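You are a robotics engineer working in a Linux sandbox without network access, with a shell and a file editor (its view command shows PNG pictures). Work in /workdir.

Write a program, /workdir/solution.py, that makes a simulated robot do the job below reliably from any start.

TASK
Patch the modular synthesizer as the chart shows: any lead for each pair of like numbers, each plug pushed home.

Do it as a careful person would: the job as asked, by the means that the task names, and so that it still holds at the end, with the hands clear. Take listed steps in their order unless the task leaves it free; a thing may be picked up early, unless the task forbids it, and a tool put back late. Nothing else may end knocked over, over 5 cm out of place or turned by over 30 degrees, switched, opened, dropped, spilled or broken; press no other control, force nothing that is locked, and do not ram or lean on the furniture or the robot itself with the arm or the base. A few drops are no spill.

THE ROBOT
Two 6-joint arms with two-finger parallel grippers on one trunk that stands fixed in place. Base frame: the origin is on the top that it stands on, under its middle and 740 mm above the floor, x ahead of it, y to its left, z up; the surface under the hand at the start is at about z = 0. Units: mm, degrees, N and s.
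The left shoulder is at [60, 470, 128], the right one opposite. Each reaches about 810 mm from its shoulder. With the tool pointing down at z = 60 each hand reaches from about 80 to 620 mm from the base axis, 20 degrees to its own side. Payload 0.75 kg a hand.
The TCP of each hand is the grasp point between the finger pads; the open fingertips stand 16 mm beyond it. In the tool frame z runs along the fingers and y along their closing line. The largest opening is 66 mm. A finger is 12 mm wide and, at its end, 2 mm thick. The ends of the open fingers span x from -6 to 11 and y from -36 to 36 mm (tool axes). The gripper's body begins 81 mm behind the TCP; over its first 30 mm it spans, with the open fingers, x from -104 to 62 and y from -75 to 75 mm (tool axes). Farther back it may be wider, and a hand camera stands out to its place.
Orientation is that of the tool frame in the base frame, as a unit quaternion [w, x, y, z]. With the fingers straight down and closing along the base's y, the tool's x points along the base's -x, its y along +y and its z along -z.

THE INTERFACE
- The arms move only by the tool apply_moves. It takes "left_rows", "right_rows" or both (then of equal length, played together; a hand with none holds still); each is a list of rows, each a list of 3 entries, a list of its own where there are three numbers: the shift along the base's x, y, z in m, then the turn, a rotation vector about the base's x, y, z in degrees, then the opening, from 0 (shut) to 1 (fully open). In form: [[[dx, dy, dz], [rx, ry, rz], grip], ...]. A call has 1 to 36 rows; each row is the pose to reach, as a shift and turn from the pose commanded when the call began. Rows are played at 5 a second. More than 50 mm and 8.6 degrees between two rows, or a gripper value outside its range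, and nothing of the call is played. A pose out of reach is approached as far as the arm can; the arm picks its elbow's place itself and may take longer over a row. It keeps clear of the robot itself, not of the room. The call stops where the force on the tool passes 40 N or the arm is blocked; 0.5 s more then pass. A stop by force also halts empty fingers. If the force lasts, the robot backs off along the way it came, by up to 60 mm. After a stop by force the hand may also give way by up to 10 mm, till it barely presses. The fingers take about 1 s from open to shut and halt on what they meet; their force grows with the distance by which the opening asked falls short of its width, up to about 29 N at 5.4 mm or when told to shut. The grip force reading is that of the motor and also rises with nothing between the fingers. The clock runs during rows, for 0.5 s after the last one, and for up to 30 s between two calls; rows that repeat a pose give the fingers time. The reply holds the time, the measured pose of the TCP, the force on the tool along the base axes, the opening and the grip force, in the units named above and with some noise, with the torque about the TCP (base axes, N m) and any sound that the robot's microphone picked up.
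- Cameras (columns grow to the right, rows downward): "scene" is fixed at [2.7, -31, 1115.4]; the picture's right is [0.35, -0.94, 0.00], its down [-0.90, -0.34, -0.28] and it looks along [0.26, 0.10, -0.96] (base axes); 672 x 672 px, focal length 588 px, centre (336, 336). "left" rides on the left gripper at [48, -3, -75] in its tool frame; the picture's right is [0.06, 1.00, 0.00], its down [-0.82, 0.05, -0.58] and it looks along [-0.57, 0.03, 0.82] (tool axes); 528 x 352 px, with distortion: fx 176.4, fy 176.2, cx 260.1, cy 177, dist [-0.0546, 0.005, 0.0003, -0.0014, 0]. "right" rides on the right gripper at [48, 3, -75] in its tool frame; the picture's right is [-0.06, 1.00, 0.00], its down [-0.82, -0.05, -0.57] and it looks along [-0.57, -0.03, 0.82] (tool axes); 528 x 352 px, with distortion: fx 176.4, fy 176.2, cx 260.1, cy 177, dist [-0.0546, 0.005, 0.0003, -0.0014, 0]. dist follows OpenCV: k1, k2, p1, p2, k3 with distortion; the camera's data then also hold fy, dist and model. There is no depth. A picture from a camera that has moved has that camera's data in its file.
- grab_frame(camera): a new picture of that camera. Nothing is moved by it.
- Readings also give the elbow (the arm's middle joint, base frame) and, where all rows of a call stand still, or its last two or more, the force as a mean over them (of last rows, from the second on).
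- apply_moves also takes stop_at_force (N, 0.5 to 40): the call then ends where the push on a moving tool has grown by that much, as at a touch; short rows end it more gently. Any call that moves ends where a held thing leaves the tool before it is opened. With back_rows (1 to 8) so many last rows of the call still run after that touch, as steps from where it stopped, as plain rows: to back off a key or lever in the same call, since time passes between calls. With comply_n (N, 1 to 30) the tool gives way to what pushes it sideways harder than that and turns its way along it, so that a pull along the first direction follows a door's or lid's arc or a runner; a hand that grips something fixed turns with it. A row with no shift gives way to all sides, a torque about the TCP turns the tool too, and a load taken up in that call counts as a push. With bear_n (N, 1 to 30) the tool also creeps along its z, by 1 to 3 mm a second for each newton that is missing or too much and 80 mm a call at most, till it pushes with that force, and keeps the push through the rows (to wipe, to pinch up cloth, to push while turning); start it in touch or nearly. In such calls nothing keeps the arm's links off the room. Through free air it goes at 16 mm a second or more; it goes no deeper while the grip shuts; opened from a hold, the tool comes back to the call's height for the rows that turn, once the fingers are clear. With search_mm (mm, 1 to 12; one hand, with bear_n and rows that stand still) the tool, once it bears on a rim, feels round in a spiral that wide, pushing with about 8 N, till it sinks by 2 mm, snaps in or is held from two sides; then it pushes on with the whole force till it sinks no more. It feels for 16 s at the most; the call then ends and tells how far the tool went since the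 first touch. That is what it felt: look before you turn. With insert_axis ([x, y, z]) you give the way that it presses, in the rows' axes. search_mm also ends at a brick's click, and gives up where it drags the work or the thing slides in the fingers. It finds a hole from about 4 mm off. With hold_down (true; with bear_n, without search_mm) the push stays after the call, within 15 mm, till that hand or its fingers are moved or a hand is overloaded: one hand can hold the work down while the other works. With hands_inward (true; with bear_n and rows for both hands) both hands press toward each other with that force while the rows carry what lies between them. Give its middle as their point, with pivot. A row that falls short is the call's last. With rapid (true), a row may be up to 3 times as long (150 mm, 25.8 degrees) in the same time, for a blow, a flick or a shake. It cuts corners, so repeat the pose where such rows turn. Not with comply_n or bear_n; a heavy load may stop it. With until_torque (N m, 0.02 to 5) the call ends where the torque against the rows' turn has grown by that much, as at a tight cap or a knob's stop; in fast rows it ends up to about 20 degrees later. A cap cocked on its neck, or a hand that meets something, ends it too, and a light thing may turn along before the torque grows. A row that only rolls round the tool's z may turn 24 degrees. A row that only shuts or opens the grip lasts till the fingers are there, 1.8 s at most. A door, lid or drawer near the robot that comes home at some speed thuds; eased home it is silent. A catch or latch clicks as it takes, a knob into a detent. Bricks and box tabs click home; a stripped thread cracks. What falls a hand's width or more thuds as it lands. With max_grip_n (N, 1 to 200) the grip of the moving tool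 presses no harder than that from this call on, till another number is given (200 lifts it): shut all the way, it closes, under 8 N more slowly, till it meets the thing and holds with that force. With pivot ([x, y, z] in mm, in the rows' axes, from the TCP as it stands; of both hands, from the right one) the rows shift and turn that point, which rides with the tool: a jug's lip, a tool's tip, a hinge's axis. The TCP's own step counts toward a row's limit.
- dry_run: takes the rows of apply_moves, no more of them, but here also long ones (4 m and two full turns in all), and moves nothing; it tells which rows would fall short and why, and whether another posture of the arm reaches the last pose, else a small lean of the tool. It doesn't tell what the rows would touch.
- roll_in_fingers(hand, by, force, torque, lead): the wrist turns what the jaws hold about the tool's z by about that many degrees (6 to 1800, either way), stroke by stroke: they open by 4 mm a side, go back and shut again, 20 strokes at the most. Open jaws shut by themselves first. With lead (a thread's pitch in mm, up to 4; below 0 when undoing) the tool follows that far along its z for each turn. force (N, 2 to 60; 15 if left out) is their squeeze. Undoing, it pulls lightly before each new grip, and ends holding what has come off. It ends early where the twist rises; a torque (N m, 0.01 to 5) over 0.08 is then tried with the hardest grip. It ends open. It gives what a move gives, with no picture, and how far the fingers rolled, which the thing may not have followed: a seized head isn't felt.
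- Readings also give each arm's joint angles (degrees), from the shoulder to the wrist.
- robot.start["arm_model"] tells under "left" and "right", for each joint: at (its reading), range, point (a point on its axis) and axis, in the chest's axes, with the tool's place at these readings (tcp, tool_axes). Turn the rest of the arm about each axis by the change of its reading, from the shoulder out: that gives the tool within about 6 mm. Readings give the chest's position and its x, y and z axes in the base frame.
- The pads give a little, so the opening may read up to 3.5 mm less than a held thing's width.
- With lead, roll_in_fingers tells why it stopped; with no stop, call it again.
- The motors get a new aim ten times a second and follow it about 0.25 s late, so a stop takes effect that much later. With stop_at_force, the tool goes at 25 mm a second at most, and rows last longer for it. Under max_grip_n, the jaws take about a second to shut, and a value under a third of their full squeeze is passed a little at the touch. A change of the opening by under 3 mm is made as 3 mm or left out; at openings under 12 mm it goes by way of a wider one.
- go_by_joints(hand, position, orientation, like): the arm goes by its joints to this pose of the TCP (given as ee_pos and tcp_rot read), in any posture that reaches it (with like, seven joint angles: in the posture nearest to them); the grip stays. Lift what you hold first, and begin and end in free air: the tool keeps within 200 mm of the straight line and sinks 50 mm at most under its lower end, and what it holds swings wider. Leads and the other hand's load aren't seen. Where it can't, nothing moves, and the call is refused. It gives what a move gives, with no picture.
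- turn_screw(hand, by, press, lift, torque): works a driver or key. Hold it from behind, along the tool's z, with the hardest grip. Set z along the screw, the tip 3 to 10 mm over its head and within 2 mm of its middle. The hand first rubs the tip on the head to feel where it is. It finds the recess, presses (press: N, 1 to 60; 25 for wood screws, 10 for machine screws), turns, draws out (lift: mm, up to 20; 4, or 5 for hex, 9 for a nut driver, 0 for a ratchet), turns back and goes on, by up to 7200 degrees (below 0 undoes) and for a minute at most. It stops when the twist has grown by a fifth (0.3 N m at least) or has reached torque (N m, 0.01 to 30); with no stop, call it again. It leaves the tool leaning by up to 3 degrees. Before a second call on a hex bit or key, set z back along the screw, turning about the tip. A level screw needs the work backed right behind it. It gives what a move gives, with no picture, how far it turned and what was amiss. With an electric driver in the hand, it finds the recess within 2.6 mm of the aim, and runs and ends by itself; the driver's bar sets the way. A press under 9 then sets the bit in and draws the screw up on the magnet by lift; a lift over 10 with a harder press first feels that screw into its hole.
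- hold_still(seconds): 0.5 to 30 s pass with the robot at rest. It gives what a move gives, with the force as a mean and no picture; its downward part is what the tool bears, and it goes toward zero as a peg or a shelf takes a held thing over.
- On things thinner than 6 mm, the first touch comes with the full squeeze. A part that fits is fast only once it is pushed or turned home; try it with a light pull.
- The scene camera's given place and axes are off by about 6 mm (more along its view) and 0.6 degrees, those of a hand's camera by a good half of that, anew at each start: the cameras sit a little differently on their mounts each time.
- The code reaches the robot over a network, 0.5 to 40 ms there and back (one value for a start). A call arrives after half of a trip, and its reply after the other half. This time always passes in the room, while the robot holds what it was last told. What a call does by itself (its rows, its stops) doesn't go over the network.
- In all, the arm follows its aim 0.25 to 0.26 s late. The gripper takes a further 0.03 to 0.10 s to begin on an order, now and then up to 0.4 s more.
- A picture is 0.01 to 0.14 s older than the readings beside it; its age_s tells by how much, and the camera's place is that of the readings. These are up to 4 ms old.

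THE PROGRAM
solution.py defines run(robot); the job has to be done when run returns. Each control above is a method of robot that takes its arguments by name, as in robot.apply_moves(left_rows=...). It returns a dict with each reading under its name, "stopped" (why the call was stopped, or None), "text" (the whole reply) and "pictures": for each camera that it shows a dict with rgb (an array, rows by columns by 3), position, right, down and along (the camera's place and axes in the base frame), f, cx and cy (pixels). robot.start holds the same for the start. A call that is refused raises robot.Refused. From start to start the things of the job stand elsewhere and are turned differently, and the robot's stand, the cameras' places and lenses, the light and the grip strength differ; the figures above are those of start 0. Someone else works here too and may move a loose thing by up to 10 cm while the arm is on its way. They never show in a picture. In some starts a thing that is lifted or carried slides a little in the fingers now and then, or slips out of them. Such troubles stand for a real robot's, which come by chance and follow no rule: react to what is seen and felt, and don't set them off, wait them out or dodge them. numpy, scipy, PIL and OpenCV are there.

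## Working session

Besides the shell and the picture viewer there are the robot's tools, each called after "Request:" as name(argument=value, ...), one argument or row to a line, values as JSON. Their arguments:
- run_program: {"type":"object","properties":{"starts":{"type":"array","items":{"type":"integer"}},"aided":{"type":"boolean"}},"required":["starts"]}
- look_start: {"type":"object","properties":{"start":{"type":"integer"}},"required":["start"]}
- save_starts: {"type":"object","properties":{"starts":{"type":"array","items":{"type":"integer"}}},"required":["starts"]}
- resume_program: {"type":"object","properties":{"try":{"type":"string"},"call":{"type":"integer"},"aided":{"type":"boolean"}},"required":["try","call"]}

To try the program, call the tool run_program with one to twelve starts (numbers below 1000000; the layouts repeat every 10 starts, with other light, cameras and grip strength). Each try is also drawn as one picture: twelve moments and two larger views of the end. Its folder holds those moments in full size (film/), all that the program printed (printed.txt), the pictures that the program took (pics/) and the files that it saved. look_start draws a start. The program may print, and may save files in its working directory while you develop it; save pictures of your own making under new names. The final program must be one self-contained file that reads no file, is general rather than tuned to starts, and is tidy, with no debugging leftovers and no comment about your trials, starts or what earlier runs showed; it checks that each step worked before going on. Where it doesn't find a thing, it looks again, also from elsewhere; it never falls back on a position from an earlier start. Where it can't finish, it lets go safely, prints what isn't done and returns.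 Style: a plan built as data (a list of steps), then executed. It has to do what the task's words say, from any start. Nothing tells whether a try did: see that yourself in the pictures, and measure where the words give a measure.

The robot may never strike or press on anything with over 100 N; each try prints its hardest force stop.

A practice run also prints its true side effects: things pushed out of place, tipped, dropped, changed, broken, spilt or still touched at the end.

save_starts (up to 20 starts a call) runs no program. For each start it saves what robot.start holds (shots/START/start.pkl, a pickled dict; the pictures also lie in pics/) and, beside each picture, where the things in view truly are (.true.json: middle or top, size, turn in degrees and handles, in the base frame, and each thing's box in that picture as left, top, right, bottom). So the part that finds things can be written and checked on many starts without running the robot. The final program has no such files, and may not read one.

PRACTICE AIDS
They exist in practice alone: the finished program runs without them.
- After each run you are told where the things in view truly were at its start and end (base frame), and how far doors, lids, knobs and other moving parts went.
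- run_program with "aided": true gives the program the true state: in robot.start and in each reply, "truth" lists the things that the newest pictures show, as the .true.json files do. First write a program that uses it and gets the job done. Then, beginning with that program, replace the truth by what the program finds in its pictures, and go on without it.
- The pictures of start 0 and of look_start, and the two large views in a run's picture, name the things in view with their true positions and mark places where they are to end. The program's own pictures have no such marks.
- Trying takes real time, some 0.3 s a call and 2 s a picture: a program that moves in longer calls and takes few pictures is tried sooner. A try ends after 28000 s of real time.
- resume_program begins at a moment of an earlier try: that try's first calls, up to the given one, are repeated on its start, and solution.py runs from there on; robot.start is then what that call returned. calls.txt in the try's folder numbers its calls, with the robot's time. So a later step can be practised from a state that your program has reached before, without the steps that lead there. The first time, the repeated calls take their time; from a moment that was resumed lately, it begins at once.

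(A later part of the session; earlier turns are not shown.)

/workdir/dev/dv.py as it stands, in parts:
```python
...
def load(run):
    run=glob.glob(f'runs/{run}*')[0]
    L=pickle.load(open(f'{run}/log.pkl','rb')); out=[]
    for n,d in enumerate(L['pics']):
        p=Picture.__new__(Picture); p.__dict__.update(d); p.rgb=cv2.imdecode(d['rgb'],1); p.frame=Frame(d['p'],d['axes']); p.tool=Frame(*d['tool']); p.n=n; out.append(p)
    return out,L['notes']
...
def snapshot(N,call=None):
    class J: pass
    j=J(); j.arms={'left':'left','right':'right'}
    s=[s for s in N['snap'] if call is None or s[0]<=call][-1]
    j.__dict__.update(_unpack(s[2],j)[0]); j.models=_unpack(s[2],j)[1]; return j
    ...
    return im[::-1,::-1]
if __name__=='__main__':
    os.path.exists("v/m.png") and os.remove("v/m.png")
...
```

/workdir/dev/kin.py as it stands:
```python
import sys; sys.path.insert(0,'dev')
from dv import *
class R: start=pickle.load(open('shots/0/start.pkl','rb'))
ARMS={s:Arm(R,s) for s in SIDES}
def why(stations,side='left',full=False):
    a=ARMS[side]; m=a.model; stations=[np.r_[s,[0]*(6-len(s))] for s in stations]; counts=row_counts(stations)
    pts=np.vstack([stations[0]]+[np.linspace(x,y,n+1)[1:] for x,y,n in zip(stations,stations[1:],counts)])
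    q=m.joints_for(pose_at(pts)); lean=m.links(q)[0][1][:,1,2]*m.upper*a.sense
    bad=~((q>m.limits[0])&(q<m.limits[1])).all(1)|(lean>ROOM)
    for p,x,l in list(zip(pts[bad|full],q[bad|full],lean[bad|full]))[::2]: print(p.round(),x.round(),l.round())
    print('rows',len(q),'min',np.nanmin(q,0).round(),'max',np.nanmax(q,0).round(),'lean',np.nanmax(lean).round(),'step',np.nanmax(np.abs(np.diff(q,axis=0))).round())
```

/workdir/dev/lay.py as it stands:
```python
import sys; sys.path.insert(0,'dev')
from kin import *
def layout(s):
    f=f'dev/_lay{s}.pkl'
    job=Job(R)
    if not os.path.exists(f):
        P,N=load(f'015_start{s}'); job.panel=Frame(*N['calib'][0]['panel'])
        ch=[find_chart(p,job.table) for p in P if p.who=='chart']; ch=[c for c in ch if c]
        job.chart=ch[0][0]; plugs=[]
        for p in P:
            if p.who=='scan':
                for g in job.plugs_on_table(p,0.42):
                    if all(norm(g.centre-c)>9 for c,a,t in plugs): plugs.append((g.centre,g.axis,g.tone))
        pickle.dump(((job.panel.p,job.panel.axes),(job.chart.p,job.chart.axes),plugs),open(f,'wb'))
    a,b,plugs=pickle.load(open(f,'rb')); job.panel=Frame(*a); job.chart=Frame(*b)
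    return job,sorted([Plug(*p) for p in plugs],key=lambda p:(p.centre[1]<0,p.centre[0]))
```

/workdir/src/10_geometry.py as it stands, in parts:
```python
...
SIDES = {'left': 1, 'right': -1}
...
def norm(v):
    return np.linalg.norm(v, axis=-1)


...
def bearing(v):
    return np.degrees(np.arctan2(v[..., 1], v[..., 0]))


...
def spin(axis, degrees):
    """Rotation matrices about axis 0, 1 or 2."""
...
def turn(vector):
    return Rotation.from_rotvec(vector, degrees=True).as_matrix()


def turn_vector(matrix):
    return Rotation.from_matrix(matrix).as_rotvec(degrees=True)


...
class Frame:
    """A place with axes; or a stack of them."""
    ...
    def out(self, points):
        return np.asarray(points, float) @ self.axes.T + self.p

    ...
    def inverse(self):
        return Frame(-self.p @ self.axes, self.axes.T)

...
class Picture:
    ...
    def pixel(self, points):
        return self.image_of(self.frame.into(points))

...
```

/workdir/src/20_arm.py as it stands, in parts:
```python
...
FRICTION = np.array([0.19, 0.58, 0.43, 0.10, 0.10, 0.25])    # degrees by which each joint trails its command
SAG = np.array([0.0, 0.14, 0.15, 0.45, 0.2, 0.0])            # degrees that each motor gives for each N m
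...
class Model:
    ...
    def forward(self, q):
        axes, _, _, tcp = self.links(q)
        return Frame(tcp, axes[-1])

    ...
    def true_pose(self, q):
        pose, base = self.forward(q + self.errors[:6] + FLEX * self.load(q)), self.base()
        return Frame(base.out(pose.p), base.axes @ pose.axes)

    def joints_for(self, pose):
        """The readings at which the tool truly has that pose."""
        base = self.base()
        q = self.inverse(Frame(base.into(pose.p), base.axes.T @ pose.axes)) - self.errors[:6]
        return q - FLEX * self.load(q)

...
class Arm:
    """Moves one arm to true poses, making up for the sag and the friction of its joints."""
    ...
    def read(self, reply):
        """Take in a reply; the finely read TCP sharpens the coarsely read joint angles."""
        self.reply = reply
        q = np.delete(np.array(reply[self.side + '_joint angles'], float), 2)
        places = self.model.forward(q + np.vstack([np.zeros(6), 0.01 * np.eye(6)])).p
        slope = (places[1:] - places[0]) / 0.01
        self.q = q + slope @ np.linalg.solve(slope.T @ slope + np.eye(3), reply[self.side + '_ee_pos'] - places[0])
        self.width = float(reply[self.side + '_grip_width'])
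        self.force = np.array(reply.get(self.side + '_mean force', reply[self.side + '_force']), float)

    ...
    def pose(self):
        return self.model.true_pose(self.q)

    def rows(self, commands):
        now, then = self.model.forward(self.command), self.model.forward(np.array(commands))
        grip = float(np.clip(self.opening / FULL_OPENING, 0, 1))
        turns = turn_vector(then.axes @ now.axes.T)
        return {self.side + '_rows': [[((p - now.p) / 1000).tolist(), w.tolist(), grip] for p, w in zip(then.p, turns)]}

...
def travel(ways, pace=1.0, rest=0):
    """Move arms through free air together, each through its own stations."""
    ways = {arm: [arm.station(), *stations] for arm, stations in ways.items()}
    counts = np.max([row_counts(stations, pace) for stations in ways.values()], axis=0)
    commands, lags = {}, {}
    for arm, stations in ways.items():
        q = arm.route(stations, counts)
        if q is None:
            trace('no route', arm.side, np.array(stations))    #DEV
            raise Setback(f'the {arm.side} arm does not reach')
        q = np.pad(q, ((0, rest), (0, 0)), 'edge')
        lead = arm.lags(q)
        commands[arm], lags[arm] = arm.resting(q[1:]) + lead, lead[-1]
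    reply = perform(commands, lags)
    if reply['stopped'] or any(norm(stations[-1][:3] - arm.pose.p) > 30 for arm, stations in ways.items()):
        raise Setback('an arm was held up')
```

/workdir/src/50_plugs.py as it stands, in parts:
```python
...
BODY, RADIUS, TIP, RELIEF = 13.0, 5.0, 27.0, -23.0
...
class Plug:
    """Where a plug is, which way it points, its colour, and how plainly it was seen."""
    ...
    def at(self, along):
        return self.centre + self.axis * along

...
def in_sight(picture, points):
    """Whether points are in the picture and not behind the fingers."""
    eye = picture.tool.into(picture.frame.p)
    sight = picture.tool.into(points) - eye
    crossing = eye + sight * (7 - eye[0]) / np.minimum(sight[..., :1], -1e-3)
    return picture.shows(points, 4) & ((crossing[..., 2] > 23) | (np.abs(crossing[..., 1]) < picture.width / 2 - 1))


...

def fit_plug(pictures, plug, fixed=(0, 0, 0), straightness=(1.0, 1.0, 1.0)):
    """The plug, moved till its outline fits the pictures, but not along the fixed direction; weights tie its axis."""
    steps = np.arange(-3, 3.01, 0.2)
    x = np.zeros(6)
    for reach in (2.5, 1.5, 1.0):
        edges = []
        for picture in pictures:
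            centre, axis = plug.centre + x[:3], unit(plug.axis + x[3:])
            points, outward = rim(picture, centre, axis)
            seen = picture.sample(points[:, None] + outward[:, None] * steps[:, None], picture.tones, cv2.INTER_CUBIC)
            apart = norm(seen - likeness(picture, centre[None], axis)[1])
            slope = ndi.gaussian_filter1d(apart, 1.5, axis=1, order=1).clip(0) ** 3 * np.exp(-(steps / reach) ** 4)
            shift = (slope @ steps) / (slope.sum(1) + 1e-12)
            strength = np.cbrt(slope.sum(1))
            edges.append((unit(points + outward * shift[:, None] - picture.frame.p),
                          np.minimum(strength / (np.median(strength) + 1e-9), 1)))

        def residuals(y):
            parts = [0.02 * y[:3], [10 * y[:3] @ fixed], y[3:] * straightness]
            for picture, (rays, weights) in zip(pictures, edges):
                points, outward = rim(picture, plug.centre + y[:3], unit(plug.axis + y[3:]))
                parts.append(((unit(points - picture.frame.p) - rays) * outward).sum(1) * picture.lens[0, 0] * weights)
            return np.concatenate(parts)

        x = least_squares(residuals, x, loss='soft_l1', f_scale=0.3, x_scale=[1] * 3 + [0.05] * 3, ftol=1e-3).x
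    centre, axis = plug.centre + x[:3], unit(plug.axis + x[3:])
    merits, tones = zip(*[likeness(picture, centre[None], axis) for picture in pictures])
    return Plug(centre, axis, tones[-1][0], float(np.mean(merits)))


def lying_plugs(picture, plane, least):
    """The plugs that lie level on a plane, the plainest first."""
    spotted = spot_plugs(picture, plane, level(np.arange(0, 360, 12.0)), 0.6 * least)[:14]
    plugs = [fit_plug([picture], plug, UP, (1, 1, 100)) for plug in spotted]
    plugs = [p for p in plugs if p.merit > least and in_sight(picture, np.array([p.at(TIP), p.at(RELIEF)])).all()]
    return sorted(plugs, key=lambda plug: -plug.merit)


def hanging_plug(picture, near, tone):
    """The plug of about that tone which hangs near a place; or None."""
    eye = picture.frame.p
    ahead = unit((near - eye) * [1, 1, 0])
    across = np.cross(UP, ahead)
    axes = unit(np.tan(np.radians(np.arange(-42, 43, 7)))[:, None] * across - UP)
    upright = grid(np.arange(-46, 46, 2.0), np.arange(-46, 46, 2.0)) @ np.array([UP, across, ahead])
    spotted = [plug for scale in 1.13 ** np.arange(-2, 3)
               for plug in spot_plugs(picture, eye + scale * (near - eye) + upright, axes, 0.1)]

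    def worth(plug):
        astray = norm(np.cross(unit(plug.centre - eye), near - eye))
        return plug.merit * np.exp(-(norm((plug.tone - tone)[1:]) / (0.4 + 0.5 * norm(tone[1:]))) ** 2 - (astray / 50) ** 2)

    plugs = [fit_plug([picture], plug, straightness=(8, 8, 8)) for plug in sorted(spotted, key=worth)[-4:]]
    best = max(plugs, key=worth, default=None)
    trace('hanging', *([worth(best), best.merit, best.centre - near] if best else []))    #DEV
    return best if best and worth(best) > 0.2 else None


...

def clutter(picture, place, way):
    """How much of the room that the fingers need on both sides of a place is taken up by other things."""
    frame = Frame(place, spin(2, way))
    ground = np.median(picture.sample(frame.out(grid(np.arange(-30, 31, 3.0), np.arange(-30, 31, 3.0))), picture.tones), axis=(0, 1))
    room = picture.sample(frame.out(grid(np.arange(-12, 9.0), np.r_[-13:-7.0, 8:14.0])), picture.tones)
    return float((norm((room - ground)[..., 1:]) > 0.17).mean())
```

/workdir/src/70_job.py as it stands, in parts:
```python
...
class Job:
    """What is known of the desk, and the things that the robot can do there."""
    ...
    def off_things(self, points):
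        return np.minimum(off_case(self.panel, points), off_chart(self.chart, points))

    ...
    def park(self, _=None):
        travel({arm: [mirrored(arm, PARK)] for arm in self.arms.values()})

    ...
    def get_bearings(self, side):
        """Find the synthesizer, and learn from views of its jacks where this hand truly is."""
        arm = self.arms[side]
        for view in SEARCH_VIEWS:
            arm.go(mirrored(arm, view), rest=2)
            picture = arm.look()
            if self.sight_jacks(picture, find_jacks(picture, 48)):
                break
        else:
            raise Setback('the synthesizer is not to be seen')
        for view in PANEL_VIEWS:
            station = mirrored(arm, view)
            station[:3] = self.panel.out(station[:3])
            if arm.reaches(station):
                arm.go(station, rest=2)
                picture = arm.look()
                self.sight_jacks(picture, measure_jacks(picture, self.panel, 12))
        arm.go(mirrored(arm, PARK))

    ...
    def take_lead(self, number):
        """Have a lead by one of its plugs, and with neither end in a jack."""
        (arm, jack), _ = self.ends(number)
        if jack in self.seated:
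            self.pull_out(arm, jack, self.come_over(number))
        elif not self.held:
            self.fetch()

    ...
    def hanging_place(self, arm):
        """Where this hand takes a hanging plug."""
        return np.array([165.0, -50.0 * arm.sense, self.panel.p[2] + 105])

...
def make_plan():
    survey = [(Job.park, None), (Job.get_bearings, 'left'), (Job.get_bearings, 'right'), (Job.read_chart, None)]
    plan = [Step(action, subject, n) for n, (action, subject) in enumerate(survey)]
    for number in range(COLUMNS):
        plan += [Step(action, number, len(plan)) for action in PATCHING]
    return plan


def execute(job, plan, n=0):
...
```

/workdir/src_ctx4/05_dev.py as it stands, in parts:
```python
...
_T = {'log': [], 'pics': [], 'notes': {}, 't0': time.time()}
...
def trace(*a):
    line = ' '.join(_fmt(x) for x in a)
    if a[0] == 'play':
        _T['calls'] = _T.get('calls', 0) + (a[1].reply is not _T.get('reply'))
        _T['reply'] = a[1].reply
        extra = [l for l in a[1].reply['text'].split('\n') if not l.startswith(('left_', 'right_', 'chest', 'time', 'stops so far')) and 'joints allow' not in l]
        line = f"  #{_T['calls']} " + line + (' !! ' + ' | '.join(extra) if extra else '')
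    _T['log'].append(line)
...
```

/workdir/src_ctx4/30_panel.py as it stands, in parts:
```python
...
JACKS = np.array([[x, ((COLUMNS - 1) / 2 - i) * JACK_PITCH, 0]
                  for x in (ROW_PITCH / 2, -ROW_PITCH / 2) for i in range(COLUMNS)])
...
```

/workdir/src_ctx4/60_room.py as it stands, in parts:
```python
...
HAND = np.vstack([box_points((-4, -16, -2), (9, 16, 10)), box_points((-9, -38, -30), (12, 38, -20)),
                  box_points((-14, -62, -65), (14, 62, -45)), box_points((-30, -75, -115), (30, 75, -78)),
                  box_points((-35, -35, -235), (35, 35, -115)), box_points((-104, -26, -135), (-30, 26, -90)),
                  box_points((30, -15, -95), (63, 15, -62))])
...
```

Request:
run_program(
  starts=[30,31,32,33,34,35,36,37,38,39],
  aided=true,
)

```text
start 30: the program crashed; ended at 80 s after 56 calls; force stops 0; side effects: none; picture: runs/036_start30/film.png
truly, at the start (base frame, mm): red patch lead middle [206.0, 391.0, -1.0]; red plug middle [173.0, 282.0, 0.0], turned 168.0 degrees; red plug middle [206.0, 285.0, 0.0], turned 167.0 degrees; orange patch lead middle [245.0, 397.0, -3.0]; orange plug middle [247.0, 290.0, 0.0], turned 39.0 degrees; orange plug middle [277.0, 289.0, 0.0], turned -178.0 degrees; yellow patch lead middle [315.0, 416.0, -3.0]; yellow plug middle [311.0, 306.0, 0.0], turned 21.0 degrees; yellow plug middle [343.0, 310.0, 0.0], turned 36.0 degrees; green patch lead middle [374.0, 411.0, -3.0]; green plug middle [371.0, 301.0, 0.0], turned 160.0 degrees; green plug middle [404.0, 305.0, 0.0], turned 172.0 degrees; blue patch lead middle [512.0, 447.0, -3.0]; blue plug middle [474.0, 344.0, 0.0], turned 74.0 degrees; blue plug middle [507.0, 337.0, 0.0], turned 14.0 degrees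; purple patch lead middle [209.0, -331.0, -3.0]
truly, at the end (base frame, mm): red patch lead middle [206.0, 391.0, -1.0]; red plug middle [173.0, 282.0, 0.0], turned 168.0 degrees; red plug middle [206.0, 285.0, 0.0], turned 167.0 degrees; orange patch lead middle [245.0, 397.0, -3.0]; orange plug middle [247.0, 290.0, 0.0], turned 39.0 degrees; orange plug middle [277.0, 289.0, 0.0], turned -178.0 degrees; yellow patch lead middle [315.0, 416.0, -3.0]; yellow plug middle [311.0, 306.0, 0.0], turned 21.0 degrees; yellow plug middle [343.0, 310.0, 0.0], turned 36.0 degrees; green patch lead middle [374.0, 411.0, -3.0]; green plug middle [371.0, 301.0, 0.0], turned 160.0 degrees; green plug middle [404.0, 305.0, 0.0], turned 172.0 degrees; blue patch lead middle [512.0, 447.0, -3.0]; blue plug middle [474.0, 344.0, 0.0], turned 74.0 degrees; blue plug middle [507.0, 337.0, 0.0], turned 14.0 degrees; purple patch lead middle [209.0, -331.0, -3.0]
Traceback (most recent call last):
  File "solution.py", line 1542, in run
    execute(job,make_plan(),n)
    ~~~~~~~^^^^^^^^^^^^^^^^^^^
  File "solution.py", line 1522, in execute
    step.action(job, step.subject)
    ~~~~~~~~~~~^^^^^^^^^^^^^^^^^^^
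  File "solution.py", line 1231, in take_lead
    self.fetch()
    ~~~~~~~~~~^^
  File "solution.py", line 1163, in fetch
    trace('plugs', *[np.r_[p.centre[:2], p.merit, clutter(picture, p)] for p in plugs])    #DEV
                                                  ~~~~~~~^^^^^^^^^^^^
TypeError: clutter() missing 1 required positional argument: 'way'

start 31: the program crashed; ended at 78 s after 56 calls; force stops 0; side effects: none; picture: runs/036_start31/film.png
truly, at the start (base frame, mm): red patch lead middle [284.0, 354.0, -3.0]; red plug middle [252.0, 249.0, -1.0], turned 145.0 degrees; red plug middle [285.0, 244.0, -1.0], turned 15.0 degrees; orange patch lead middle [352.0, 374.0, -3.0]; orange plug middle [327.0, 266.0, -1.0], turned 11.0 degrees; orange plug middle [360.0, 264.0, -1.0], turned 25.0 degrees; yellow patch lead middle [398.0, 331.0, -3.0]; yellow plug middle [390.0, 221.0, -1.0], turned 19.0 degrees; yellow plug middle [423.0, 223.0, -1.0], turned 34.0 degrees; green patch lead middle [485.0, 343.0, -3.0]; green plug middle [462.0, 235.0, -1.0], turned 155.0 degrees; green plug middle [495.0, 233.0, -1.0], turned 158.0 degrees; blue patch lead middle [601.0, 336.0, -3.0]; blue plug middle [573.0, 230.0, -1.0], turned 80.0 degrees; blue plug middle [605.0, 226.0, -1.0], turned 19.0 degrees; purple patch lead middle [261.0, -398.0, -2.0]
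truly, at the end (base frame, mm): red patch lead middle [284.0, 354.0, -3.0]; red plug middle [252.0, 249.0, -1.0], turned 145.0 degrees; red plug middle [285.0, 244.0, -1.0], turned 15.0 degrees; orange patch lead middle [352.0, 374.0, -3.0]; orange plug middle [327.0, 266.0, -1.0], turned 11.0 degrees; orange plug middle [360.0, 264.0, -1.0], turned 25.0 degrees; yellow patch lead middle [398.0, 331.0, -3.0]; yellow plug middle [390.0, 221.0, -1.0], turned 19.0 degrees; yellow plug middle [423.0, 223.0, -1.0], turned 34.0 degrees; green patch lead middle [485.0, 343.0, -3.0]; green plug middle [462.0, 235.0, -1.0], turned 155.0 degrees; green plug middle [495.0, 233.0, -1.0], turned 158.0 degrees; blue patch lead middle [601.0, 336.0, -3.0]; blue plug middle [573.0, 230.0, -1.0], turned 80.0 degrees; blue plug middle [605.0, 226.0, -1.0], turned 19.0 degrees; purple patch lead middle [261.0, -398.0, -2.0]
Traceback (most recent call last):
  File "solution.py", line 1542, in run
    execute(job,make_plan(),n)
    ~~~~~~~^^^^^^^^^^^^^^^^^^^
  File "solution.py", line 1522, in execute
    step.action(job, step.subject)
    ~~~~~~~~~~~^^^^^^^^^^^^^^^^^^^
  File "solution.py", line 1231, in take_lead
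    self.fetch()
    ~~~~~~~~~~^^
  File "solution.py", line 1163, in fetch
    trace('plugs', *[np.r_[p.centre[:2], p.merit, clutter(picture, p)] for p in plugs])    #DEV
                                                  ~~~~~~~^^^^^^^^^^^^
TypeError: clutter() missing 1 required positional argument: 'way'

start 32: the program crashed; ended at 79 s after 56 calls; force stops 0; side effects: none; picture: runs/036_start32/film.png
truly, at the start (base frame, mm): red patch lead middle [214.0, 218.0, -2.0]; red plug middle [186.0, 123.0, 1.0], turned 67.0 degrees; red plug middle [215.0, 107.0, 1.0], turned 116.0 degrees; orange patch lead middle [249.0, 351.0, -2.0]; orange plug middle [233.0, 242.0, 1.0], turned 6.0 degrees; orange plug middle [266.0, 242.0, 1.0], turned 38.0 degrees; yellow patch lead middle [328.0, 351.0, -2.0]; yellow plug middle [324.0, 241.0, 1.0], turned 21.0 degrees; yellow plug middle [357.0, 245.0, 1.0], turned 36.0 degrees; green patch lead middle [397.0, 396.0, -2.0]; green plug middle [400.0, 286.0, 1.0], turned 169.0 degrees; green plug middle [433.0, 292.0, 1.0], turned 172.0 degrees; blue patch lead middle [514.0, 391.0, -2.0]; blue plug middle [518.0, 282.0, 1.0], turned 96.0 degrees; blue plug middle [550.0, 288.0, 1.0], turned 36.0 degrees; purple patch lead middle [266.0, -293.0, -2.0]
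truly, at the end (base frame, mm): red patch lead middle [214.0, 218.0, -2.0]; red plug middle [186.0, 123.0, 1.0], turned 67.0 degrees; red plug middle [215.0, 107.0, 1.0], turned 116.0 degrees; orange patch lead middle [249.0, 351.0, -2.0]; orange plug middle [233.0, 242.0, 1.0], turned 6.0 degrees; orange plug middle [266.0, 242.0, 1.0], turned 38.0 degrees; yellow patch lead middle [328.0, 351.0, -2.0]; yellow plug middle [324.0, 241.0, 1.0], turned 21.0 degrees; yellow plug middle [357.0, 245.0, 1.0], turned 36.0 degrees; green patch lead middle [397.0, 396.0, -2.0]; green plug middle [400.0, 286.0, 1.0], turned 169.0 degrees; green plug middle [433.0, 292.0, 1.0], turned 172.0 degrees; blue patch lead middle [514.0, 391.0, -2.0]; blue plug middle [518.0, 282.0, 1.0], turned 96.0 degrees; blue plug middle [550.0, 288.0, 1.0], turned 36.0 degrees; purple patch lead middle [266.0, -293.0, -2.0]
Traceback (most recent call last):
  File "solution.py", line 1542, in run
    execute(job,make_plan(),n)
    ~~~~~~~^^^^^^^^^^^^^^^^^^^
  File "solution.py", line 1522, in execute
    step.action(job, step.subject)
    ~~~~~~~~~~~^^^^^^^^^^^^^^^^^^^
  File "solution.py", line 1231, in take_lead
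    self.fetch()
    ~~~~~~~~~~^^
  File "solution.py", line 1163, in fetch
    trace('plugs', *[np.r_[p.centre[:2], p.merit, clutter(picture, p)] for p in plugs])    #DEV
                                                  ~~~~~~~^^^^^^^^^^^^
TypeError: clutter() missing 1 required positional argument: 'way'

start 33: the program crashed; ended at 78 s after 56 calls; force stops 0; side effects: none; picture: runs/036_start33/film.png
truly, at the start (base frame, mm): red patch lead middle [153.0, 302.0, -6.0]; red plug middle [82.0, 218.0, -3.0], turned 121.0 degrees; red plug middle [110.0, 201.0, -3.0], turned -9.0 degrees; orange patch lead middle [278.0, 376.0, -6.0]; orange plug middle [273.0, 266.0, -3.0], turned 21.0 degrees; orange plug middle [306.0, 269.0, -3.0], turned 35.0 degrees; yellow patch lead middle [373.0, 409.0, -6.0]; yellow plug middle [348.0, 301.0, -3.0], turned 11.0 degrees; yellow plug middle [381.0, 299.0, -3.0], turned 25.0 degrees; green patch lead middle [435.0, 364.0, -6.0]; green plug middle [422.0, 255.0, -3.0], turned 161.0 degrees; green plug middle [455.0, 256.0, -3.0], turned 163.0 degrees; blue patch lead middle [523.0, 398.0, -6.0]; blue plug middle [489.0, 293.0, -3.0], turned 77.0 degrees; blue plug middle [522.0, 288.0, -3.0], turned 17.0 degrees; purple patch lead middle [105.0, -288.0, -6.0]
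truly, at the end (base frame, mm): red patch lead middle [153.0, 302.0, -6.0]; red plug middle [82.0, 218.0, -3.0], turned 121.0 degrees; red plug middle [110.0, 201.0, -3.0], turned -9.0 degrees; orange patch lead middle [278.0, 376.0, -6.0]; orange plug middle [273.0, 266.0, -3.0], turned 21.0 degrees; orange plug middle [306.0, 269.0, -3.0], turned 35.0 degrees; yellow patch lead middle [373.0, 409.0, -6.0]; yellow plug middle [348.0, 301.0, -3.0], turned 11.0 degrees; yellow plug middle [381.0, 299.0, -3.0], turned 25.0 degrees; green patch lead middle [435.0, 364.0, -6.0]; green plug middle [422.0, 255.0, -3.0], turned 161.0 degrees; green plug middle [455.0, 256.0, -3.0], turned 163.0 degrees; blue patch lead middle [523.0, 398.0, -6.0]; blue plug middle [489.0, 293.0, -3.0], turned 77.0 degrees; blue plug middle [522.0, 288.0, -3.0], turned 17.0 degrees; purple patch lead middle [105.0, -288.0, -6.0]
Traceback (most recent call last):
  File "solution.py", line 1542, in run
    execute(job,make_plan(),n)
    ~~~~~~~^^^^^^^^^^^^^^^^^^^
  File "solution.py", line 1522, in execute
    step.action(job, step.subject)
    ~~~~~~~~~~~^^^^^^^^^^^^^^^^^^^
  File "solution.py", line 1231, in take_lead
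    self.fetch()
    ~~~~~~~~~~^^
  File "solution.py", line 1163, in fetch
    trace('plugs', *[np.r_[p.centre[:2], p.merit, clutter(picture, p)] for p in plugs])    #DEV
                                                  ~~~~~~~^^^^^^^^^^^^
TypeError: clutter() missing 1 required positional argument: 'way'

start 34: the program crashed; ended at 79 s after 56 calls; force stops 0; side effects: none; picture: runs/036_start34/film.png
truly, at the start (base frame, mm): red patch lead middle [177.0, 304.0, 0.0]; red plug middle [134.0, 209.0, 0.0], turned 164.0 degrees; orange patch lead middle [245.0, 349.0, -2.0]; orange plug middle [257.0, 249.0, 0.0], turned -5.0 degrees; orange plug middle [294.0, 243.0, 0.0], turned 32.0 degrees; yellow patch lead middle [366.0, 347.0, -2.0]; yellow plug middle [353.0, 239.0, 0.0], turned 176.0 degrees; yellow plug middle [384.0, 239.0, 0.0], turned 10.0 degrees; green patch lead middle [397.0, 392.0, -2.0]; green plug middle [410.0, 288.0, 0.0], turned -33.0 degrees; green plug middle [446.0, 288.0, 0.0], turned -169.0 degrees; blue patch lead middle [560.0, 351.0, -3.0]; blue plug middle [536.0, 244.0, 0.0], turned 82.0 degrees; blue plug middle [569.0, 242.0, 0.0], turned 21.0 degrees; purple patch lead middle [194.0, -331.0, -3.0]; purple plug middle [172.0, -223.0, 0.0], turned 12.0 degrees
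truly, at the end (base frame, mm): red patch lead middle [177.0, 304.0, 0.0]; red plug middle [108.0, 218.0, 1.0], turned 164.0 degrees; red plug middle [134.0, 209.0, 0.0], turned 164.0 degrees; orange patch lead middle [245.0, 349.0, -2.0]; orange plug middle [257.0, 249.0, 0.0], turned -5.0 degrees; orange plug middle [294.0, 243.0, 0.0], turned 32.0 degrees; yellow patch lead middle [366.0, 347.0, -2.0]; yellow plug middle [353.0, 239.0, 0.0], turned 176.0 degrees; yellow plug middle [384.0, 239.0, 0.0], turned 10.0 degrees; green patch lead middle [397.0, 392.0, -2.0]; green plug middle [410.0, 288.0, 0.0], turned -33.0 degrees; green plug middle [446.0, 288.0, 0.0], turned -169.0 degrees; blue patch lead middle [560.0, 351.0, -3.0]; blue plug middle [536.0, 244.0, 0.0], turned 82.0 degrees; blue plug middle [569.0, 242.0, 0.0], turned 21.0 degrees; purple patch lead middle [194.0, -331.0, -3.0]
Traceback (most recent call last):
  File "solution.py", line 1542, in run
    execute(job,make_plan(),n)
    ~~~~~~~^^^^^^^^^^^^^^^^^^^
  File "solution.py", line 1522, in execute
    step.action(job, step.subject)
    ~~~~~~~~~~~^^^^^^^^^^^^^^^^^^^
  File "solution.py", line 1231, in take_lead
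    self.fetch()
    ~~~~~~~~~~^^
  File "solution.py", line 1163, in fetch
    trace('plugs', *[np.r_[p.centre[:2], p.merit, clutter(picture, p)] for p in plugs])    #DEV
                                                  ~~~~~~~^^^^^^^^^^^^
TypeError: clutter() missing 1 required positional argument: 'way'

start 35: the program crashed; ended at 78 s after 56 calls; force stops 0; side effects: none; picture: runs/036_start35/film.png
truly, at the start (base frame, mm): red patch lead middle [275.0, 324.0, -1.0]; red plug middle [205.0, 239.0, 0.0], turned -32.0 degrees; red plug middle [234.0, 222.0, 0.0], turned -32.0 degrees; orange patch lead middle [295.0, 316.0, 2.0]; orange plug middle [301.0, 205.0, 0.0], turned 3.0 degrees; orange plug middle [337.0, 223.0, 0.0], turned 30.0 degrees; yellow patch lead middle [438.0, 326.0, -1.0]; yellow plug middle [369.0, 236.0, 0.0], turned 149.0 degrees; yellow plug middle [402.0, 225.0, 0.0], turned 148.0 degrees; green patch lead middle [473.0, 342.0, 3.0]; green plug middle [441.0, 237.0, 0.0], turned 178.0 degrees; green plug middle [476.0, 233.0, 0.0], turned 176.0 degrees; blue patch lead middle [506.0, 346.0, 0.0]; blue plug middle [506.0, 239.0, 0.0], turned 14.0 degrees; blue plug middle [547.0, 240.0, 0.0], turned 13.0 degrees; purple patch lead middle [189.0, -370.0, -2.0]
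truly, at the end (base frame, mm): red patch lead middle [275.0, 324.0, -1.0]; red plug middle [205.0, 239.0, 0.0], turned -32.0 degrees; red plug middle [234.0, 222.0, 0.0], turned -32.0 degrees; orange patch lead middle [295.0, 316.0, 2.0]; orange plug middle [301.0, 205.0, 0.0], turned 3.0 degrees; orange plug middle [337.0, 223.0, 0.0], turned 30.0 degrees; yellow patch lead middle [438.0, 326.0, -1.0]; yellow plug middle [369.0, 236.0, 0.0], turned 149.0 degrees; yellow plug middle [402.0, 225.0, 0.0], turned 148.0 degrees; green patch lead middle [473.0, 342.0, 3.0]; green plug middle [441.0, 237.0, 0.0], turned 178.0 degrees; green plug middle [476.0, 233.0, 0.0], turned 176.0 degrees; blue patch lead middle [506.0, 346.0, 0.0]; blue plug middle [506.0, 239.0, 0.0], turned 14.0 degrees; blue plug middle [547.0, 240.0, 0.0], turned 13.0 degrees; purple patch lead middle [189.0, -370.0, -2.0]
Traceback (most recent call last):
  File "solution.py", line 1542, in run
    execute(job,make_plan(),n)
    ~~~~~~~^^^^^^^^^^^^^^^^^^^
  File "solution.py", line 1522, in execute
    step.action(job, step.subject)
    ~~~~~~~~~~~^^^^^^^^^^^^^^^^^^^
  File "solution.py", line 1231, in take_lead
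    self.fetch()
    ~~~~~~~~~~^^
  File "solution.py", line 1163, in fetch
    trace('plugs', *[np.r_[p.centre[:2], p.merit, clutter(picture, p)] for p in plugs])    #DEV
                                                  ~~~~~~~^^^^^^^^^^^^
TypeError: clutter() missing 1 required positional argument: 'way'

start 36: the program crashed; ended at 77 s after 56 calls; force stops 0; side effects: none; picture: runs/036_start36/film.png
truly, at the start (base frame, mm): red patch lead middle [136.0, 235.0, -7.0]; red plug middle [103.0, 130.0, -4.0], turned 144.0 degrees; red plug middle [136.0, 125.0, -4.0], turned 14.0 degrees; orange patch lead middle [284.0, 380.0, -7.0]; orange plug middle [247.0, 276.0, -4.0], turned 4.0 degrees; orange plug middle [279.0, 270.0, -4.0], turned 18.0 degrees; yellow patch lead middle [340.0, 403.0, -7.0]; yellow plug middle [322.0, 294.0, -4.0], turned 14.0 degrees; yellow plug middle [355.0, 294.0, -4.0], turned 29.0 degrees; green patch lead middle [399.0, 391.0, -7.0]; green plug middle [389.0, 281.0, -4.0], turned 161.0 degrees; green plug middle [422.0, 283.0, -4.0], turned 165.0 degrees; blue patch lead middle [466.0, 437.0, -7.0]; blue plug middle [470.0, 327.0, -4.0], turned 97.0 degrees; blue plug middle [503.0, 333.0, -4.0], turned 36.0 degrees; purple patch lead middle [187.0, -247.0, -7.0]
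truly, at the end (base frame, mm): red patch lead middle [136.0, 235.0, -7.0]; red plug middle [103.0, 130.0, -4.0], turned 144.0 degrees; red plug middle [136.0, 125.0, -4.0], turned 14.0 degrees; orange patch lead middle [284.0, 380.0, -7.0]; orange plug middle [247.0, 276.0, -4.0], turned 4.0 degrees; orange plug middle [279.0, 270.0, -4.0], turned 18.0 degrees; yellow patch lead middle [340.0, 403.0, -7.0]; yellow plug middle [322.0, 294.0, -4.0], turned 14.0 degrees; yellow plug middle [355.0, 294.0, -4.0], turned 29.0 degrees; green patch lead middle [399.0, 391.0, -7.0]; green plug middle [389.0, 281.0, -4.0], turned 161.0 degrees; green plug middle [422.0, 283.0, -4.0], turned 165.0 degrees; blue patch lead middle [466.0, 437.0, -7.0]; blue plug middle [470.0, 327.0, -4.0], turned 97.0 degrees; blue plug middle [503.0, 333.0, -4.0], turned 36.0 degrees; purple patch lead middle [187.0, -247.0, -7.0]
Traceback (most recent call last):
  File "solution.py", line 1542, in run
    execute(job,make_plan(),n)
    ~~~~~~~^^^^^^^^^^^^^^^^^^^
  File "solution.py", line 1522, in execute
    step.action(job, step.subject)
    ~~~~~~~~~~~^^^^^^^^^^^^^^^^^^^
  File "solution.py", line 1231, in take_lead
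    self.fetch()
    ~~~~~~~~~~^^
  File "solution.py", line 1163, in fetch
    trace('plugs', *[np.r_[p.centre[:2], p.merit, clutter(picture, p)] for p in plugs])    #DEV
                                                  ~~~~~~~^^^^^^^^^^^^
TypeError: clutter() missing 1 required positional argument: 'way'

start 37: the program crashed; ended at 79 s after 56 calls; force stops 0; side effects: none; picture: runs/036_start37/film.png
truly, at the start (base frame, mm): red patch lead middle [218.0, 350.0, -5.0]; red plug middle [154.0, 256.0, -4.0], turned 150.0 degrees; red plug middle [187.0, 248.0, -4.0], turned 150.0 degrees; orange patch lead middle [261.0, 328.0, -5.0]; orange plug middle [260.0, 216.0, -4.0], turned -178.0 degrees; orange plug middle [290.0, 225.0, -4.0], turned -172.0 degrees; yellow patch lead middle [363.0, 361.0, -5.0]; yellow plug middle [357.0, 249.0, -4.0], turned -176.0 degrees; yellow plug middle [386.0, 255.0, -4.0], turned -176.0 degrees; green patch lead middle [409.0, 360.0, -4.0]; green plug middle [424.0, 254.0, -4.0], turned -167.0 degrees; green plug middle [454.0, 258.0, -4.0], turned -162.0 degrees; blue patch lead middle [568.0, 382.0, -6.0]; blue plug middle [500.0, 295.0, -4.0], turned 57.0 degrees; blue plug middle [529.0, 279.0, -4.0], turned -4.0 degrees; purple patch lead middle [218.0, -327.0, -6.0]
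truly, at the end (base frame, mm): red patch lead middle [218.0, 350.0, -5.0]; red plug middle [154.0, 256.0, -4.0], turned 150.0 degrees; red plug middle [187.0, 248.0, -4.0], turned 150.0 degrees; orange patch lead middle [261.0, 328.0, -5.0]; orange plug middle [260.0, 216.0, -4.0], turned -178.0 degrees; orange plug middle [290.0, 225.0, -4.0], turned -172.0 degrees; yellow patch lead middle [363.0, 361.0, -5.0]; yellow plug middle [357.0, 249.0, -4.0], turned -176.0 degrees; yellow plug middle [386.0, 255.0, -4.0], turned -176.0 degrees; green patch lead middle [409.0, 360.0, -4.0]; green plug middle [424.0, 254.0, -4.0], turned -167.0 degrees; green plug middle [454.0, 258.0, -4.0], turned -162.0 degrees; blue patch lead middle [568.0, 382.0, -6.0]; blue plug middle [500.0, 295.0, -4.0], turned 57.0 degrees; blue plug middle [529.0, 279.0, -4.0], turned -4.0 degrees; purple patch lead middle [218.0, -327.0, -6.0]
Traceback (most recent call last):
  File "solution.py", line 1542, in run
    execute(job,make_plan(),n)
    ~~~~~~~^^^^^^^^^^^^^^^^^^^
  File "solution.py", line 1522, in execute
    step.action(job, step.subject)
    ~~~~~~~~~~~^^^^^^^^^^^^^^^^^^^
  File "solution.py", line 1231, in take_lead
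    self.fetch()
    ~~~~~~~~~~^^
  File "solution.py", line 1163, in fetch
    trace('plugs', *[np.r_[p.centre[:2], p.merit, clutter(picture, p)] for p in plugs])    #DEV
                                                  ~~~~~~~^^^^^^^^^^^^
TypeError: clutter() missing 1 required positional argument: 'way'

start 38: the program crashed; ended at 79 s after 56 calls; force stops 0; side effects: none; picture: runs/036_start38/film.png
truly, at the start (base frame, mm): red patch lead middle [213.0, 331.0, -7.0]; red plug middle [138.0, 251.0, -4.0], turned 118.0 degrees; red plug middle [165.0, 232.0, -4.0], turned -12.0 degrees; orange patch lead middle [362.0, 405.0, -7.0]; orange plug middle [317.0, 304.0, -4.0], turned -1.0 degrees; orange plug middle [349.0, 296.0, -4.0], turned 14.0 degrees; yellow patch lead middle [416.0, 390.0, -7.0]; yellow plug middle [389.0, 284.0, -4.0], turned 9.0 degrees; yellow plug middle [422.0, 281.0, -4.0], turned 24.0 degrees; green patch lead middle [496.0, 271.0, -7.0]; green plug middle [414.0, 198.0, -4.0], turned 119.0 degrees; green plug middle [439.0, 177.0, -4.0], turned 122.0 degrees; blue patch lead middle [603.0, 383.0, -7.0]; blue plug middle [585.0, 274.0, -4.0], turned 85.0 degrees; blue plug middle [618.0, 274.0, -4.0], turned 25.0 degrees; purple patch lead middle [100.0, -256.0, -7.0]
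truly, at the end (base frame, mm): red patch lead middle [213.0, 331.0, -7.0]; red plug middle [138.0, 251.0, -4.0], turned 118.0 degrees; red plug middle [165.0, 232.0, -4.0], turned -12.0 degrees; orange patch lead middle [362.0, 405.0, -7.0]; orange plug middle [317.0, 304.0, -4.0], turned -1.0 degrees; orange plug middle [349.0, 296.0, -4.0], turned 14.0 degrees; yellow patch lead middle [416.0, 390.0, -7.0]; yellow plug middle [389.0, 284.0, -4.0], turned 9.0 degrees; yellow plug middle [422.0, 281.0, -4.0], turned 24.0 degrees; green patch lead middle [496.0, 271.0, -7.0]; green plug middle [414.0, 198.0, -4.0], turned 119.0 degrees; green plug middle [439.0, 177.0, -4.0], turned 122.0 degrees; blue patch lead middle [603.0, 383.0, -7.0]; blue plug middle [585.0, 274.0, -4.0], turned 85.0 degrees; blue plug middle [618.0, 274.0, -4.0], turned 25.0 degrees; purple patch lead middle [100.0, -256.0, -7.0]
Traceback (most recent call last):
  File "solution.py", line 1542, in run
    execute(job,make_plan(),n)
    ~~~~~~~^^^^^^^^^^^^^^^^^^^
  File "solution.py", line 1522, in execute
    step.action(job, step.subject)
    ~~~~~~~~~~~^^^^^^^^^^^^^^^^^^^
  File "solution.py", line 1231, in take_lead
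    self.fetch()
    ~~~~~~~~~~^^
  File "solution.py", line 1163, in fetch
    trace('plugs', *[np.r_[p.centre[:2], p.merit, clutter(picture, p)] for p in plugs])    #DEV
                                                  ~~~~~~~^^^^^^^^^^^^
TypeError: clutter() missing 1 required positional argument: 'way'

start 39: the program crashed; ended at 79 s after 56 calls; force stops 0; side effects: none; picture: runs/036_start39/film.png
truly, at the start (base frame, mm): red patch lead middle [183.0, 334.0, 2.0]; red plug middle [125.0, 241.0, 4.0], turned 130.0 degrees; red plug middle [155.0, 228.0, 4.0], turned 0.0 degrees; orange patch lead middle [252.0, 367.0, 2.0]; orange plug middle [208.0, 266.0, 4.0], turned 0.0 degrees; orange plug middle [240.0, 258.0, 4.0], turned 16.0 degrees; yellow patch lead middle [406.0, 332.0, 2.0]; yellow plug middle [370.0, 228.0, 4.0], turned 5.0 degrees; yellow plug middle [402.0, 222.0, 4.0], turned 20.0 degrees; green patch lead middle [464.0, 347.0, 2.0]; green plug middle [438.0, 240.0, 4.0], turned 153.0 degrees; green plug middle [471.0, 238.0, 4.0], turned 156.0 degrees; blue patch lead middle [543.0, 391.0, 2.0]; blue plug middle [519.0, 284.0, 4.0], turned 82.0 degrees; blue plug middle [552.0, 281.0, 4.0], turned 22.0 degrees; purple patch lead middle [85.0, -233.0, 2.0]
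truly, at the end (base frame, mm): red patch lead middle [183.0, 334.0, 2.0]; red plug middle [125.0, 241.0, 4.0], turned 130.0 degrees; red plug middle [155.0, 228.0, 4.0], turned 0.0 degrees; orange patch lead middle [252.0, 367.0, 2.0]; orange plug middle [208.0, 266.0, 4.0], turned 0.0 degrees; orange plug middle [240.0, 258.0, 4.0], turned 16.0 degrees; yellow patch lead middle [406.0, 332.0, 2.0]; yellow plug middle [370.0, 228.0, 4.0], turned 5.0 degrees; yellow plug middle [402.0, 222.0, 4.0], turned 20.0 degrees; green patch lead middle [464.0, 347.0, 2.0]; green plug middle [438.0, 240.0, 4.0], turned 153.0 degrees; green plug middle [471.0, 238.0, 4.0], turned 156.0 degrees; blue patch lead middle [543.0, 391.0, 2.0]; blue plug middle [519.0, 284.0, 4.0], turned 82.0 degrees; blue plug middle [552.0, 281.0, 4.0], turned 22.0 degrees; purple patch lead middle [85.0, -233.0, 2.0]
Traceback (most recent call last):
  File "solution.py", line 1542, in run
    execute(job,make_plan(),n)
    ~~~~~~~^^^^^^^^^^^^^^^^^^^
  File "solution.py", line 1522, in execute
    step.action(job, step.subject)
    ~~~~~~~~~~~^^^^^^^^^^^^^^^^^^^
  File "solution.py", line 1231, in take_lead
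    self.fetch()
    ~~~~~~~~~~^^
  File "solution.py", line 1163, in fetch
    trace('plugs', *[np.r_[p.centre[:2], p.merit, clutter(picture, p)] for p in plugs])    #DEV
                                                  ~~~~~~~^^^^^^^^^^^^
TypeError: clutter() missing 1 required positional argument: 'way'
```

```bash
cd /workdir && python3 - <<'E'
s=open('src/50_plugs.py').read()
s=s.replace('''def clutter(picture, place, way):
    """How much of the room that the fingers need on both sides of a place is taken up by other things."""
    frame = Frame(place, spin(2, way))''','''def clutter(picture, plug):
    """How much of the room that the fingers need on both sides of a lying plug is taken up by other things."""
    frame = Frame(plug.centre, spin(2, bearing(plug.axis)))''').replace("np.arange(-12, 9.0), np.r_[-13","np.arange(-10, 12.0), np.r_[-13")
open('src/50_plugs.py','w').write(s)
s=open('dev/lay.py').read()
s=s.replace("job.chart=ch[0][0];","job.chart=ch[0][0] if ch else snapshot(load(f'036_start3{s}')[1]).chart;")
open('dev/lay.py','w').write(s)
E
cat > dev/mock.py <<'E'
import sys,os; os.environ['OMP_NUM_THREADS']='1'; sys.path.insert(0,'dev')
import dv
from lay import *
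import traceback
REAL={k:getattr(dv,k) for k in ('fit_plug','hanging_plug','measure_jacks','lying_plugs')}
class Mock:
    class Refused(Exception): pass
    def __init__(s,n,slip,seed):
        s.start=pickle.load(open(f'shots/{n}/start.pkl','rb')); s.rng=np.random.default_rng(seed); s.slip=slip
        s.t=0; s.job=None; s.w={k:66. for k in SIDES}; s.room=(99,None); s.gap=(999,None)
        a={k:Arm(s,k) for k in SIDES}; s.m={k:a[k].model for k in SIDES}; s.q={k:a[k].q for k in SIDES}; s.c={k:s.m[k].forward(a[k].command) for k in SIDES}
    def reply(s,**k):
        r=dict(time=s.t,stopped=None,text=''); r.update(k)
        for k in SIDES: r.update({k+'_joint angles':np.insert(s.q[k],2,0),k+'_ee_pos':s.m[k].forward(s.q[k]).p,k+'_grip_width':s.w[k],k+'_force':[0,0,0]})
        return r
    def apply_moves(s,**rows):
        extra={}; who=[f.name for f in traceback.extract_stack()]; j=s.job; tr={}
        for k in SIDES:
            R=rows.get(k+'_rows')
            if not R: continue
            assert len(R)<=36; m=s.m[k]; c=s.c[k]; n=len(R); qs=[]
            for r in R:
                new=Frame(c.p+1000*np.array(r[0]),turn(r[1])@c.axes)
                assert norm(new.p-s.c[k].p)<=50 and norm(turn_vector(new.axes@s.c[k].axes.T))<=8.6
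                s.c[k]=new; q=m.inverse(new); q=q+SAG*m.load(q); s.q[k]=np.clip(s.q[k],q-FRICTION,q+FRICTION); qs.append(s.q[k])
            mm=j.arms[k].model
            if 'bear' in who:
                P=j.arms[k].pose; P.p[2]=j.panel.p[2]+(60 if 'pull_out' in who else 22); s.q[k]=mm.joints_for(P); qs=[s.q[k]]*n
                if s.rng.random()>20*s.slip: extra['heard']='snap'
            P=mm.true_pose(np.array(qs)); tr[k]=P.p[:,None]+HAND@np.swapaxes(P.axes,1,2)
            if not {'plug_in','pull_out'}&set(who): s.room=min(s.room,(j.off_things(tr[k]).min().round(),'/'.join(who[3:-2])))
            g=R[-1][2]*66
            s.w[k]=g if g>0 else (9. if s.w[k]>5 else 0.)
            if s.w[k]==9 and s.rng.random()<s.slip:
                s.w[k]=0.; extra['stopped']='lost'; trace('SLIP',k,who[3:-2])
                if 9 not in s.w.values() and len(j.seated)%2==0: s.plugs.append(s.last)
        if j.panel is not None:
            for k in SIDES: tr.setdefault(k,j.arms[k].pose.out(HAND)[None])
            s.gap=min(s.gap,(norm(tr['left'][::3,::3,None]-tr['right'][::3,None,::3]).min().round(),'/'.join(who[3:-2])))
        s.t+=n*.2+.5
        return s.reply(**extra)
    def dry_run(s,**k): return dict(text='')
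    def grab_frame(s,camera): return s.reply(pictures=s.start['pictures'])
def trial(n,slip=0,seed=0,real=False):
    J,plugs=layout(n); R=Mock(n,slip,seed); job=R.job=Job(R); dv._T.update(log=[],pics=[],notes={})
    for a in job.arms.values(): a.model.errors[:6]=R.rng.normal(size=6)*[1.5,.5,.5,3,2.5,2.5]
    R.plugs=[]
    for p in plugs:
        if all(norm(p.centre-q.centre)>38 for q in R.plugs): R.plugs.append(p)
    R.plugs+=plugs[1::4]
    job.panel=J.panel; job.chart=J.chart; job.pairs=snapshot(load('036_start30')[1]).pairs
    def patch(name,f):
        def g(*a,**k):
            if real and R.rng.random()<.1: REAL[name](*a,**k)
            return f(*a,**k)
        setattr(dv,name,g)
    def fit(pics,p,*a,**k):
        if sys._getframe(2).f_code.co_name=='pick':
            R.last=min(R.plugs,key=lambda q:norm(q.centre-p.centre)); R.plugs.remove(R.last)
        return Plug(p.centre,p.axis,np.ones(3),.8)
    patch('fit_plug',fit)
    def hang(pic,near,tone): return Plug(job.hanging_place(job.arms[pic.side]),R.lean,np.ones(3),.8)
    R.lean=[0,0,-1] if not slip else np.r_[R.rng.normal(size=2)*.35,-1]
    patch('hanging_plug',hang)
    patch('measure_jacks',lambda pic,panel,reach,among=range(20):(np.array(among),pic.pixel(panel.out(JACKS[list(among)]))))
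    patch('lying_plugs',lambda pic,plane,least:[Plug(p.centre,p.axis,p.tone,.8) for p in R.plugs if norm(plane-p.centre).min()<6 and in_sight(pic,np.array([p.at(TIP),p.at(RELIEF)])).all()])
    dv.time.sleep=lambda t:None
    if os.path.exists('dev/mock_more.py'): exec(open('dev/mock_more.py').read(),{**globals(),**locals()})
    try: job.park(); execute(job,make_plan(),4)
    except Setback as e: trace('END',e)
    L=dv._T['log']; open('/tmp/mock.txt','w').write('\n'.join(L))
    print(n,seed,'seated',len(job.seated),'t',round(R.t),'slips',sum(l.startswith('SLIP') for l in L),'room',*R.room,'gap',*R.gap)
    for l in [l for i,l in enumerate(L) if l.startswith(('no route','END')) or l.startswith('SETBACK') and not any(x.startswith('SLIP') for x in L[i-30:i])][:2]: print('   ',l.replace(' ','')[:220])
if __name__=='__main__':
    for n in sys.argv[3:]: trial(int(n),float(sys.argv[1]),int(sys.argv[2])+int(n),sys.argv[1]=='0.0')
E
cat > mock.sh <<'E'
#!/bin/bash
cd /workdir; (python3 dev/mock.py $1 $2 0 1 2 3 4 2>&1 | tail -${3:-14}) & (python3 dev/mock.py $1 $2 5 6 7 8 9 2>&1 | tail -${3:-14}); wait
E
chmod +x mock.sh; time ./mock.sh 0.0 0
```

```text
  File "src/70_job.py", line 233, in take_lead
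    self.fetch()
    ~~~~~~~~~~^^
  File "src/70_job.py", line 162, in fetch
    travel({arm: [mirrored(arm, view)], self.other(arm): [mirrored(self.other(arm), PARK)]}, rest=2)
    ~~~~~~^^^^^^^^^^^^^^^^^^^^^^^^^^^^^^^^^^^^^^^^^^^^^^^^^^^^^^^^^^^^^^^^^^^^^^^^^^^^^^^^^^^^^^^^^^
  File "src/20_arm.py", line 323, in travel
    reply = perform(commands, lags)
  File "src/20_arm.py", line 300, in perform
    reply = next(iter(paths)).robot.apply_moves(**rows)
  File "/workdir/dev/mock.py", line 31, in apply_moves
    if not {'plug_in','pull_out'}&set(who): s.room=min(s.room,(j.off_things(tr[k]).min().round(),'/'.join(who[3:-2])))
                                                   ~~~^^^^^^^^^^^^^^^^^^^^^^^^^^^^^^^^^^^^^^^^^^^^^^^^^^^^^^^^^^^^^^^^
TypeError: '<' not supported between instances of 'str' and 'NoneType'
0 0 seated 20 t 736 slips 0 room 35.0 take_lead/fetch/pick/go/travel gap 43.0 plug_first/come_over/travel
1 1 seated 6 t 610 slips 0 room 16.0 take_lead/fetch/pick/feel_down/lower/nudge/play gap 47.0 plug_first/come_over/travel
    SETBACKcheck_holds2aplugsitsbadlyinthefingers
    SETBACKtake_lead3nofreeleadistobeseen
2 2 seated 20 t 767 slips 0 room 3.0 take_lead/fetch/pick/feel_down/lower/nudge/play gap 50.0 check_panel/travel
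    SETBACKcheck_holds1aplugsitsbadlyinthefingers
    SETBACKcheck_holds4aplugsitsbadlyinthefingers
3 3 seated 6 t 594 slips 0 room 20.0 take_lead/fetch/pick/feel_down/lower/nudge/play gap 49.0 plug_first/come_over/travel
    SETBACKtake_lead3nofreeleadistobeseen
    SETBACKtake_lead3nofreeleadistobeseen
4 4 seated 20 t 730 slips 0 room 31.0 take_lead/fetch/pick/feel_down/lower/nudge/play gap 52.0 plug_first/come_over/travel
real	0m59.510s
user	0m52.026s
sys	0m8.893s
```

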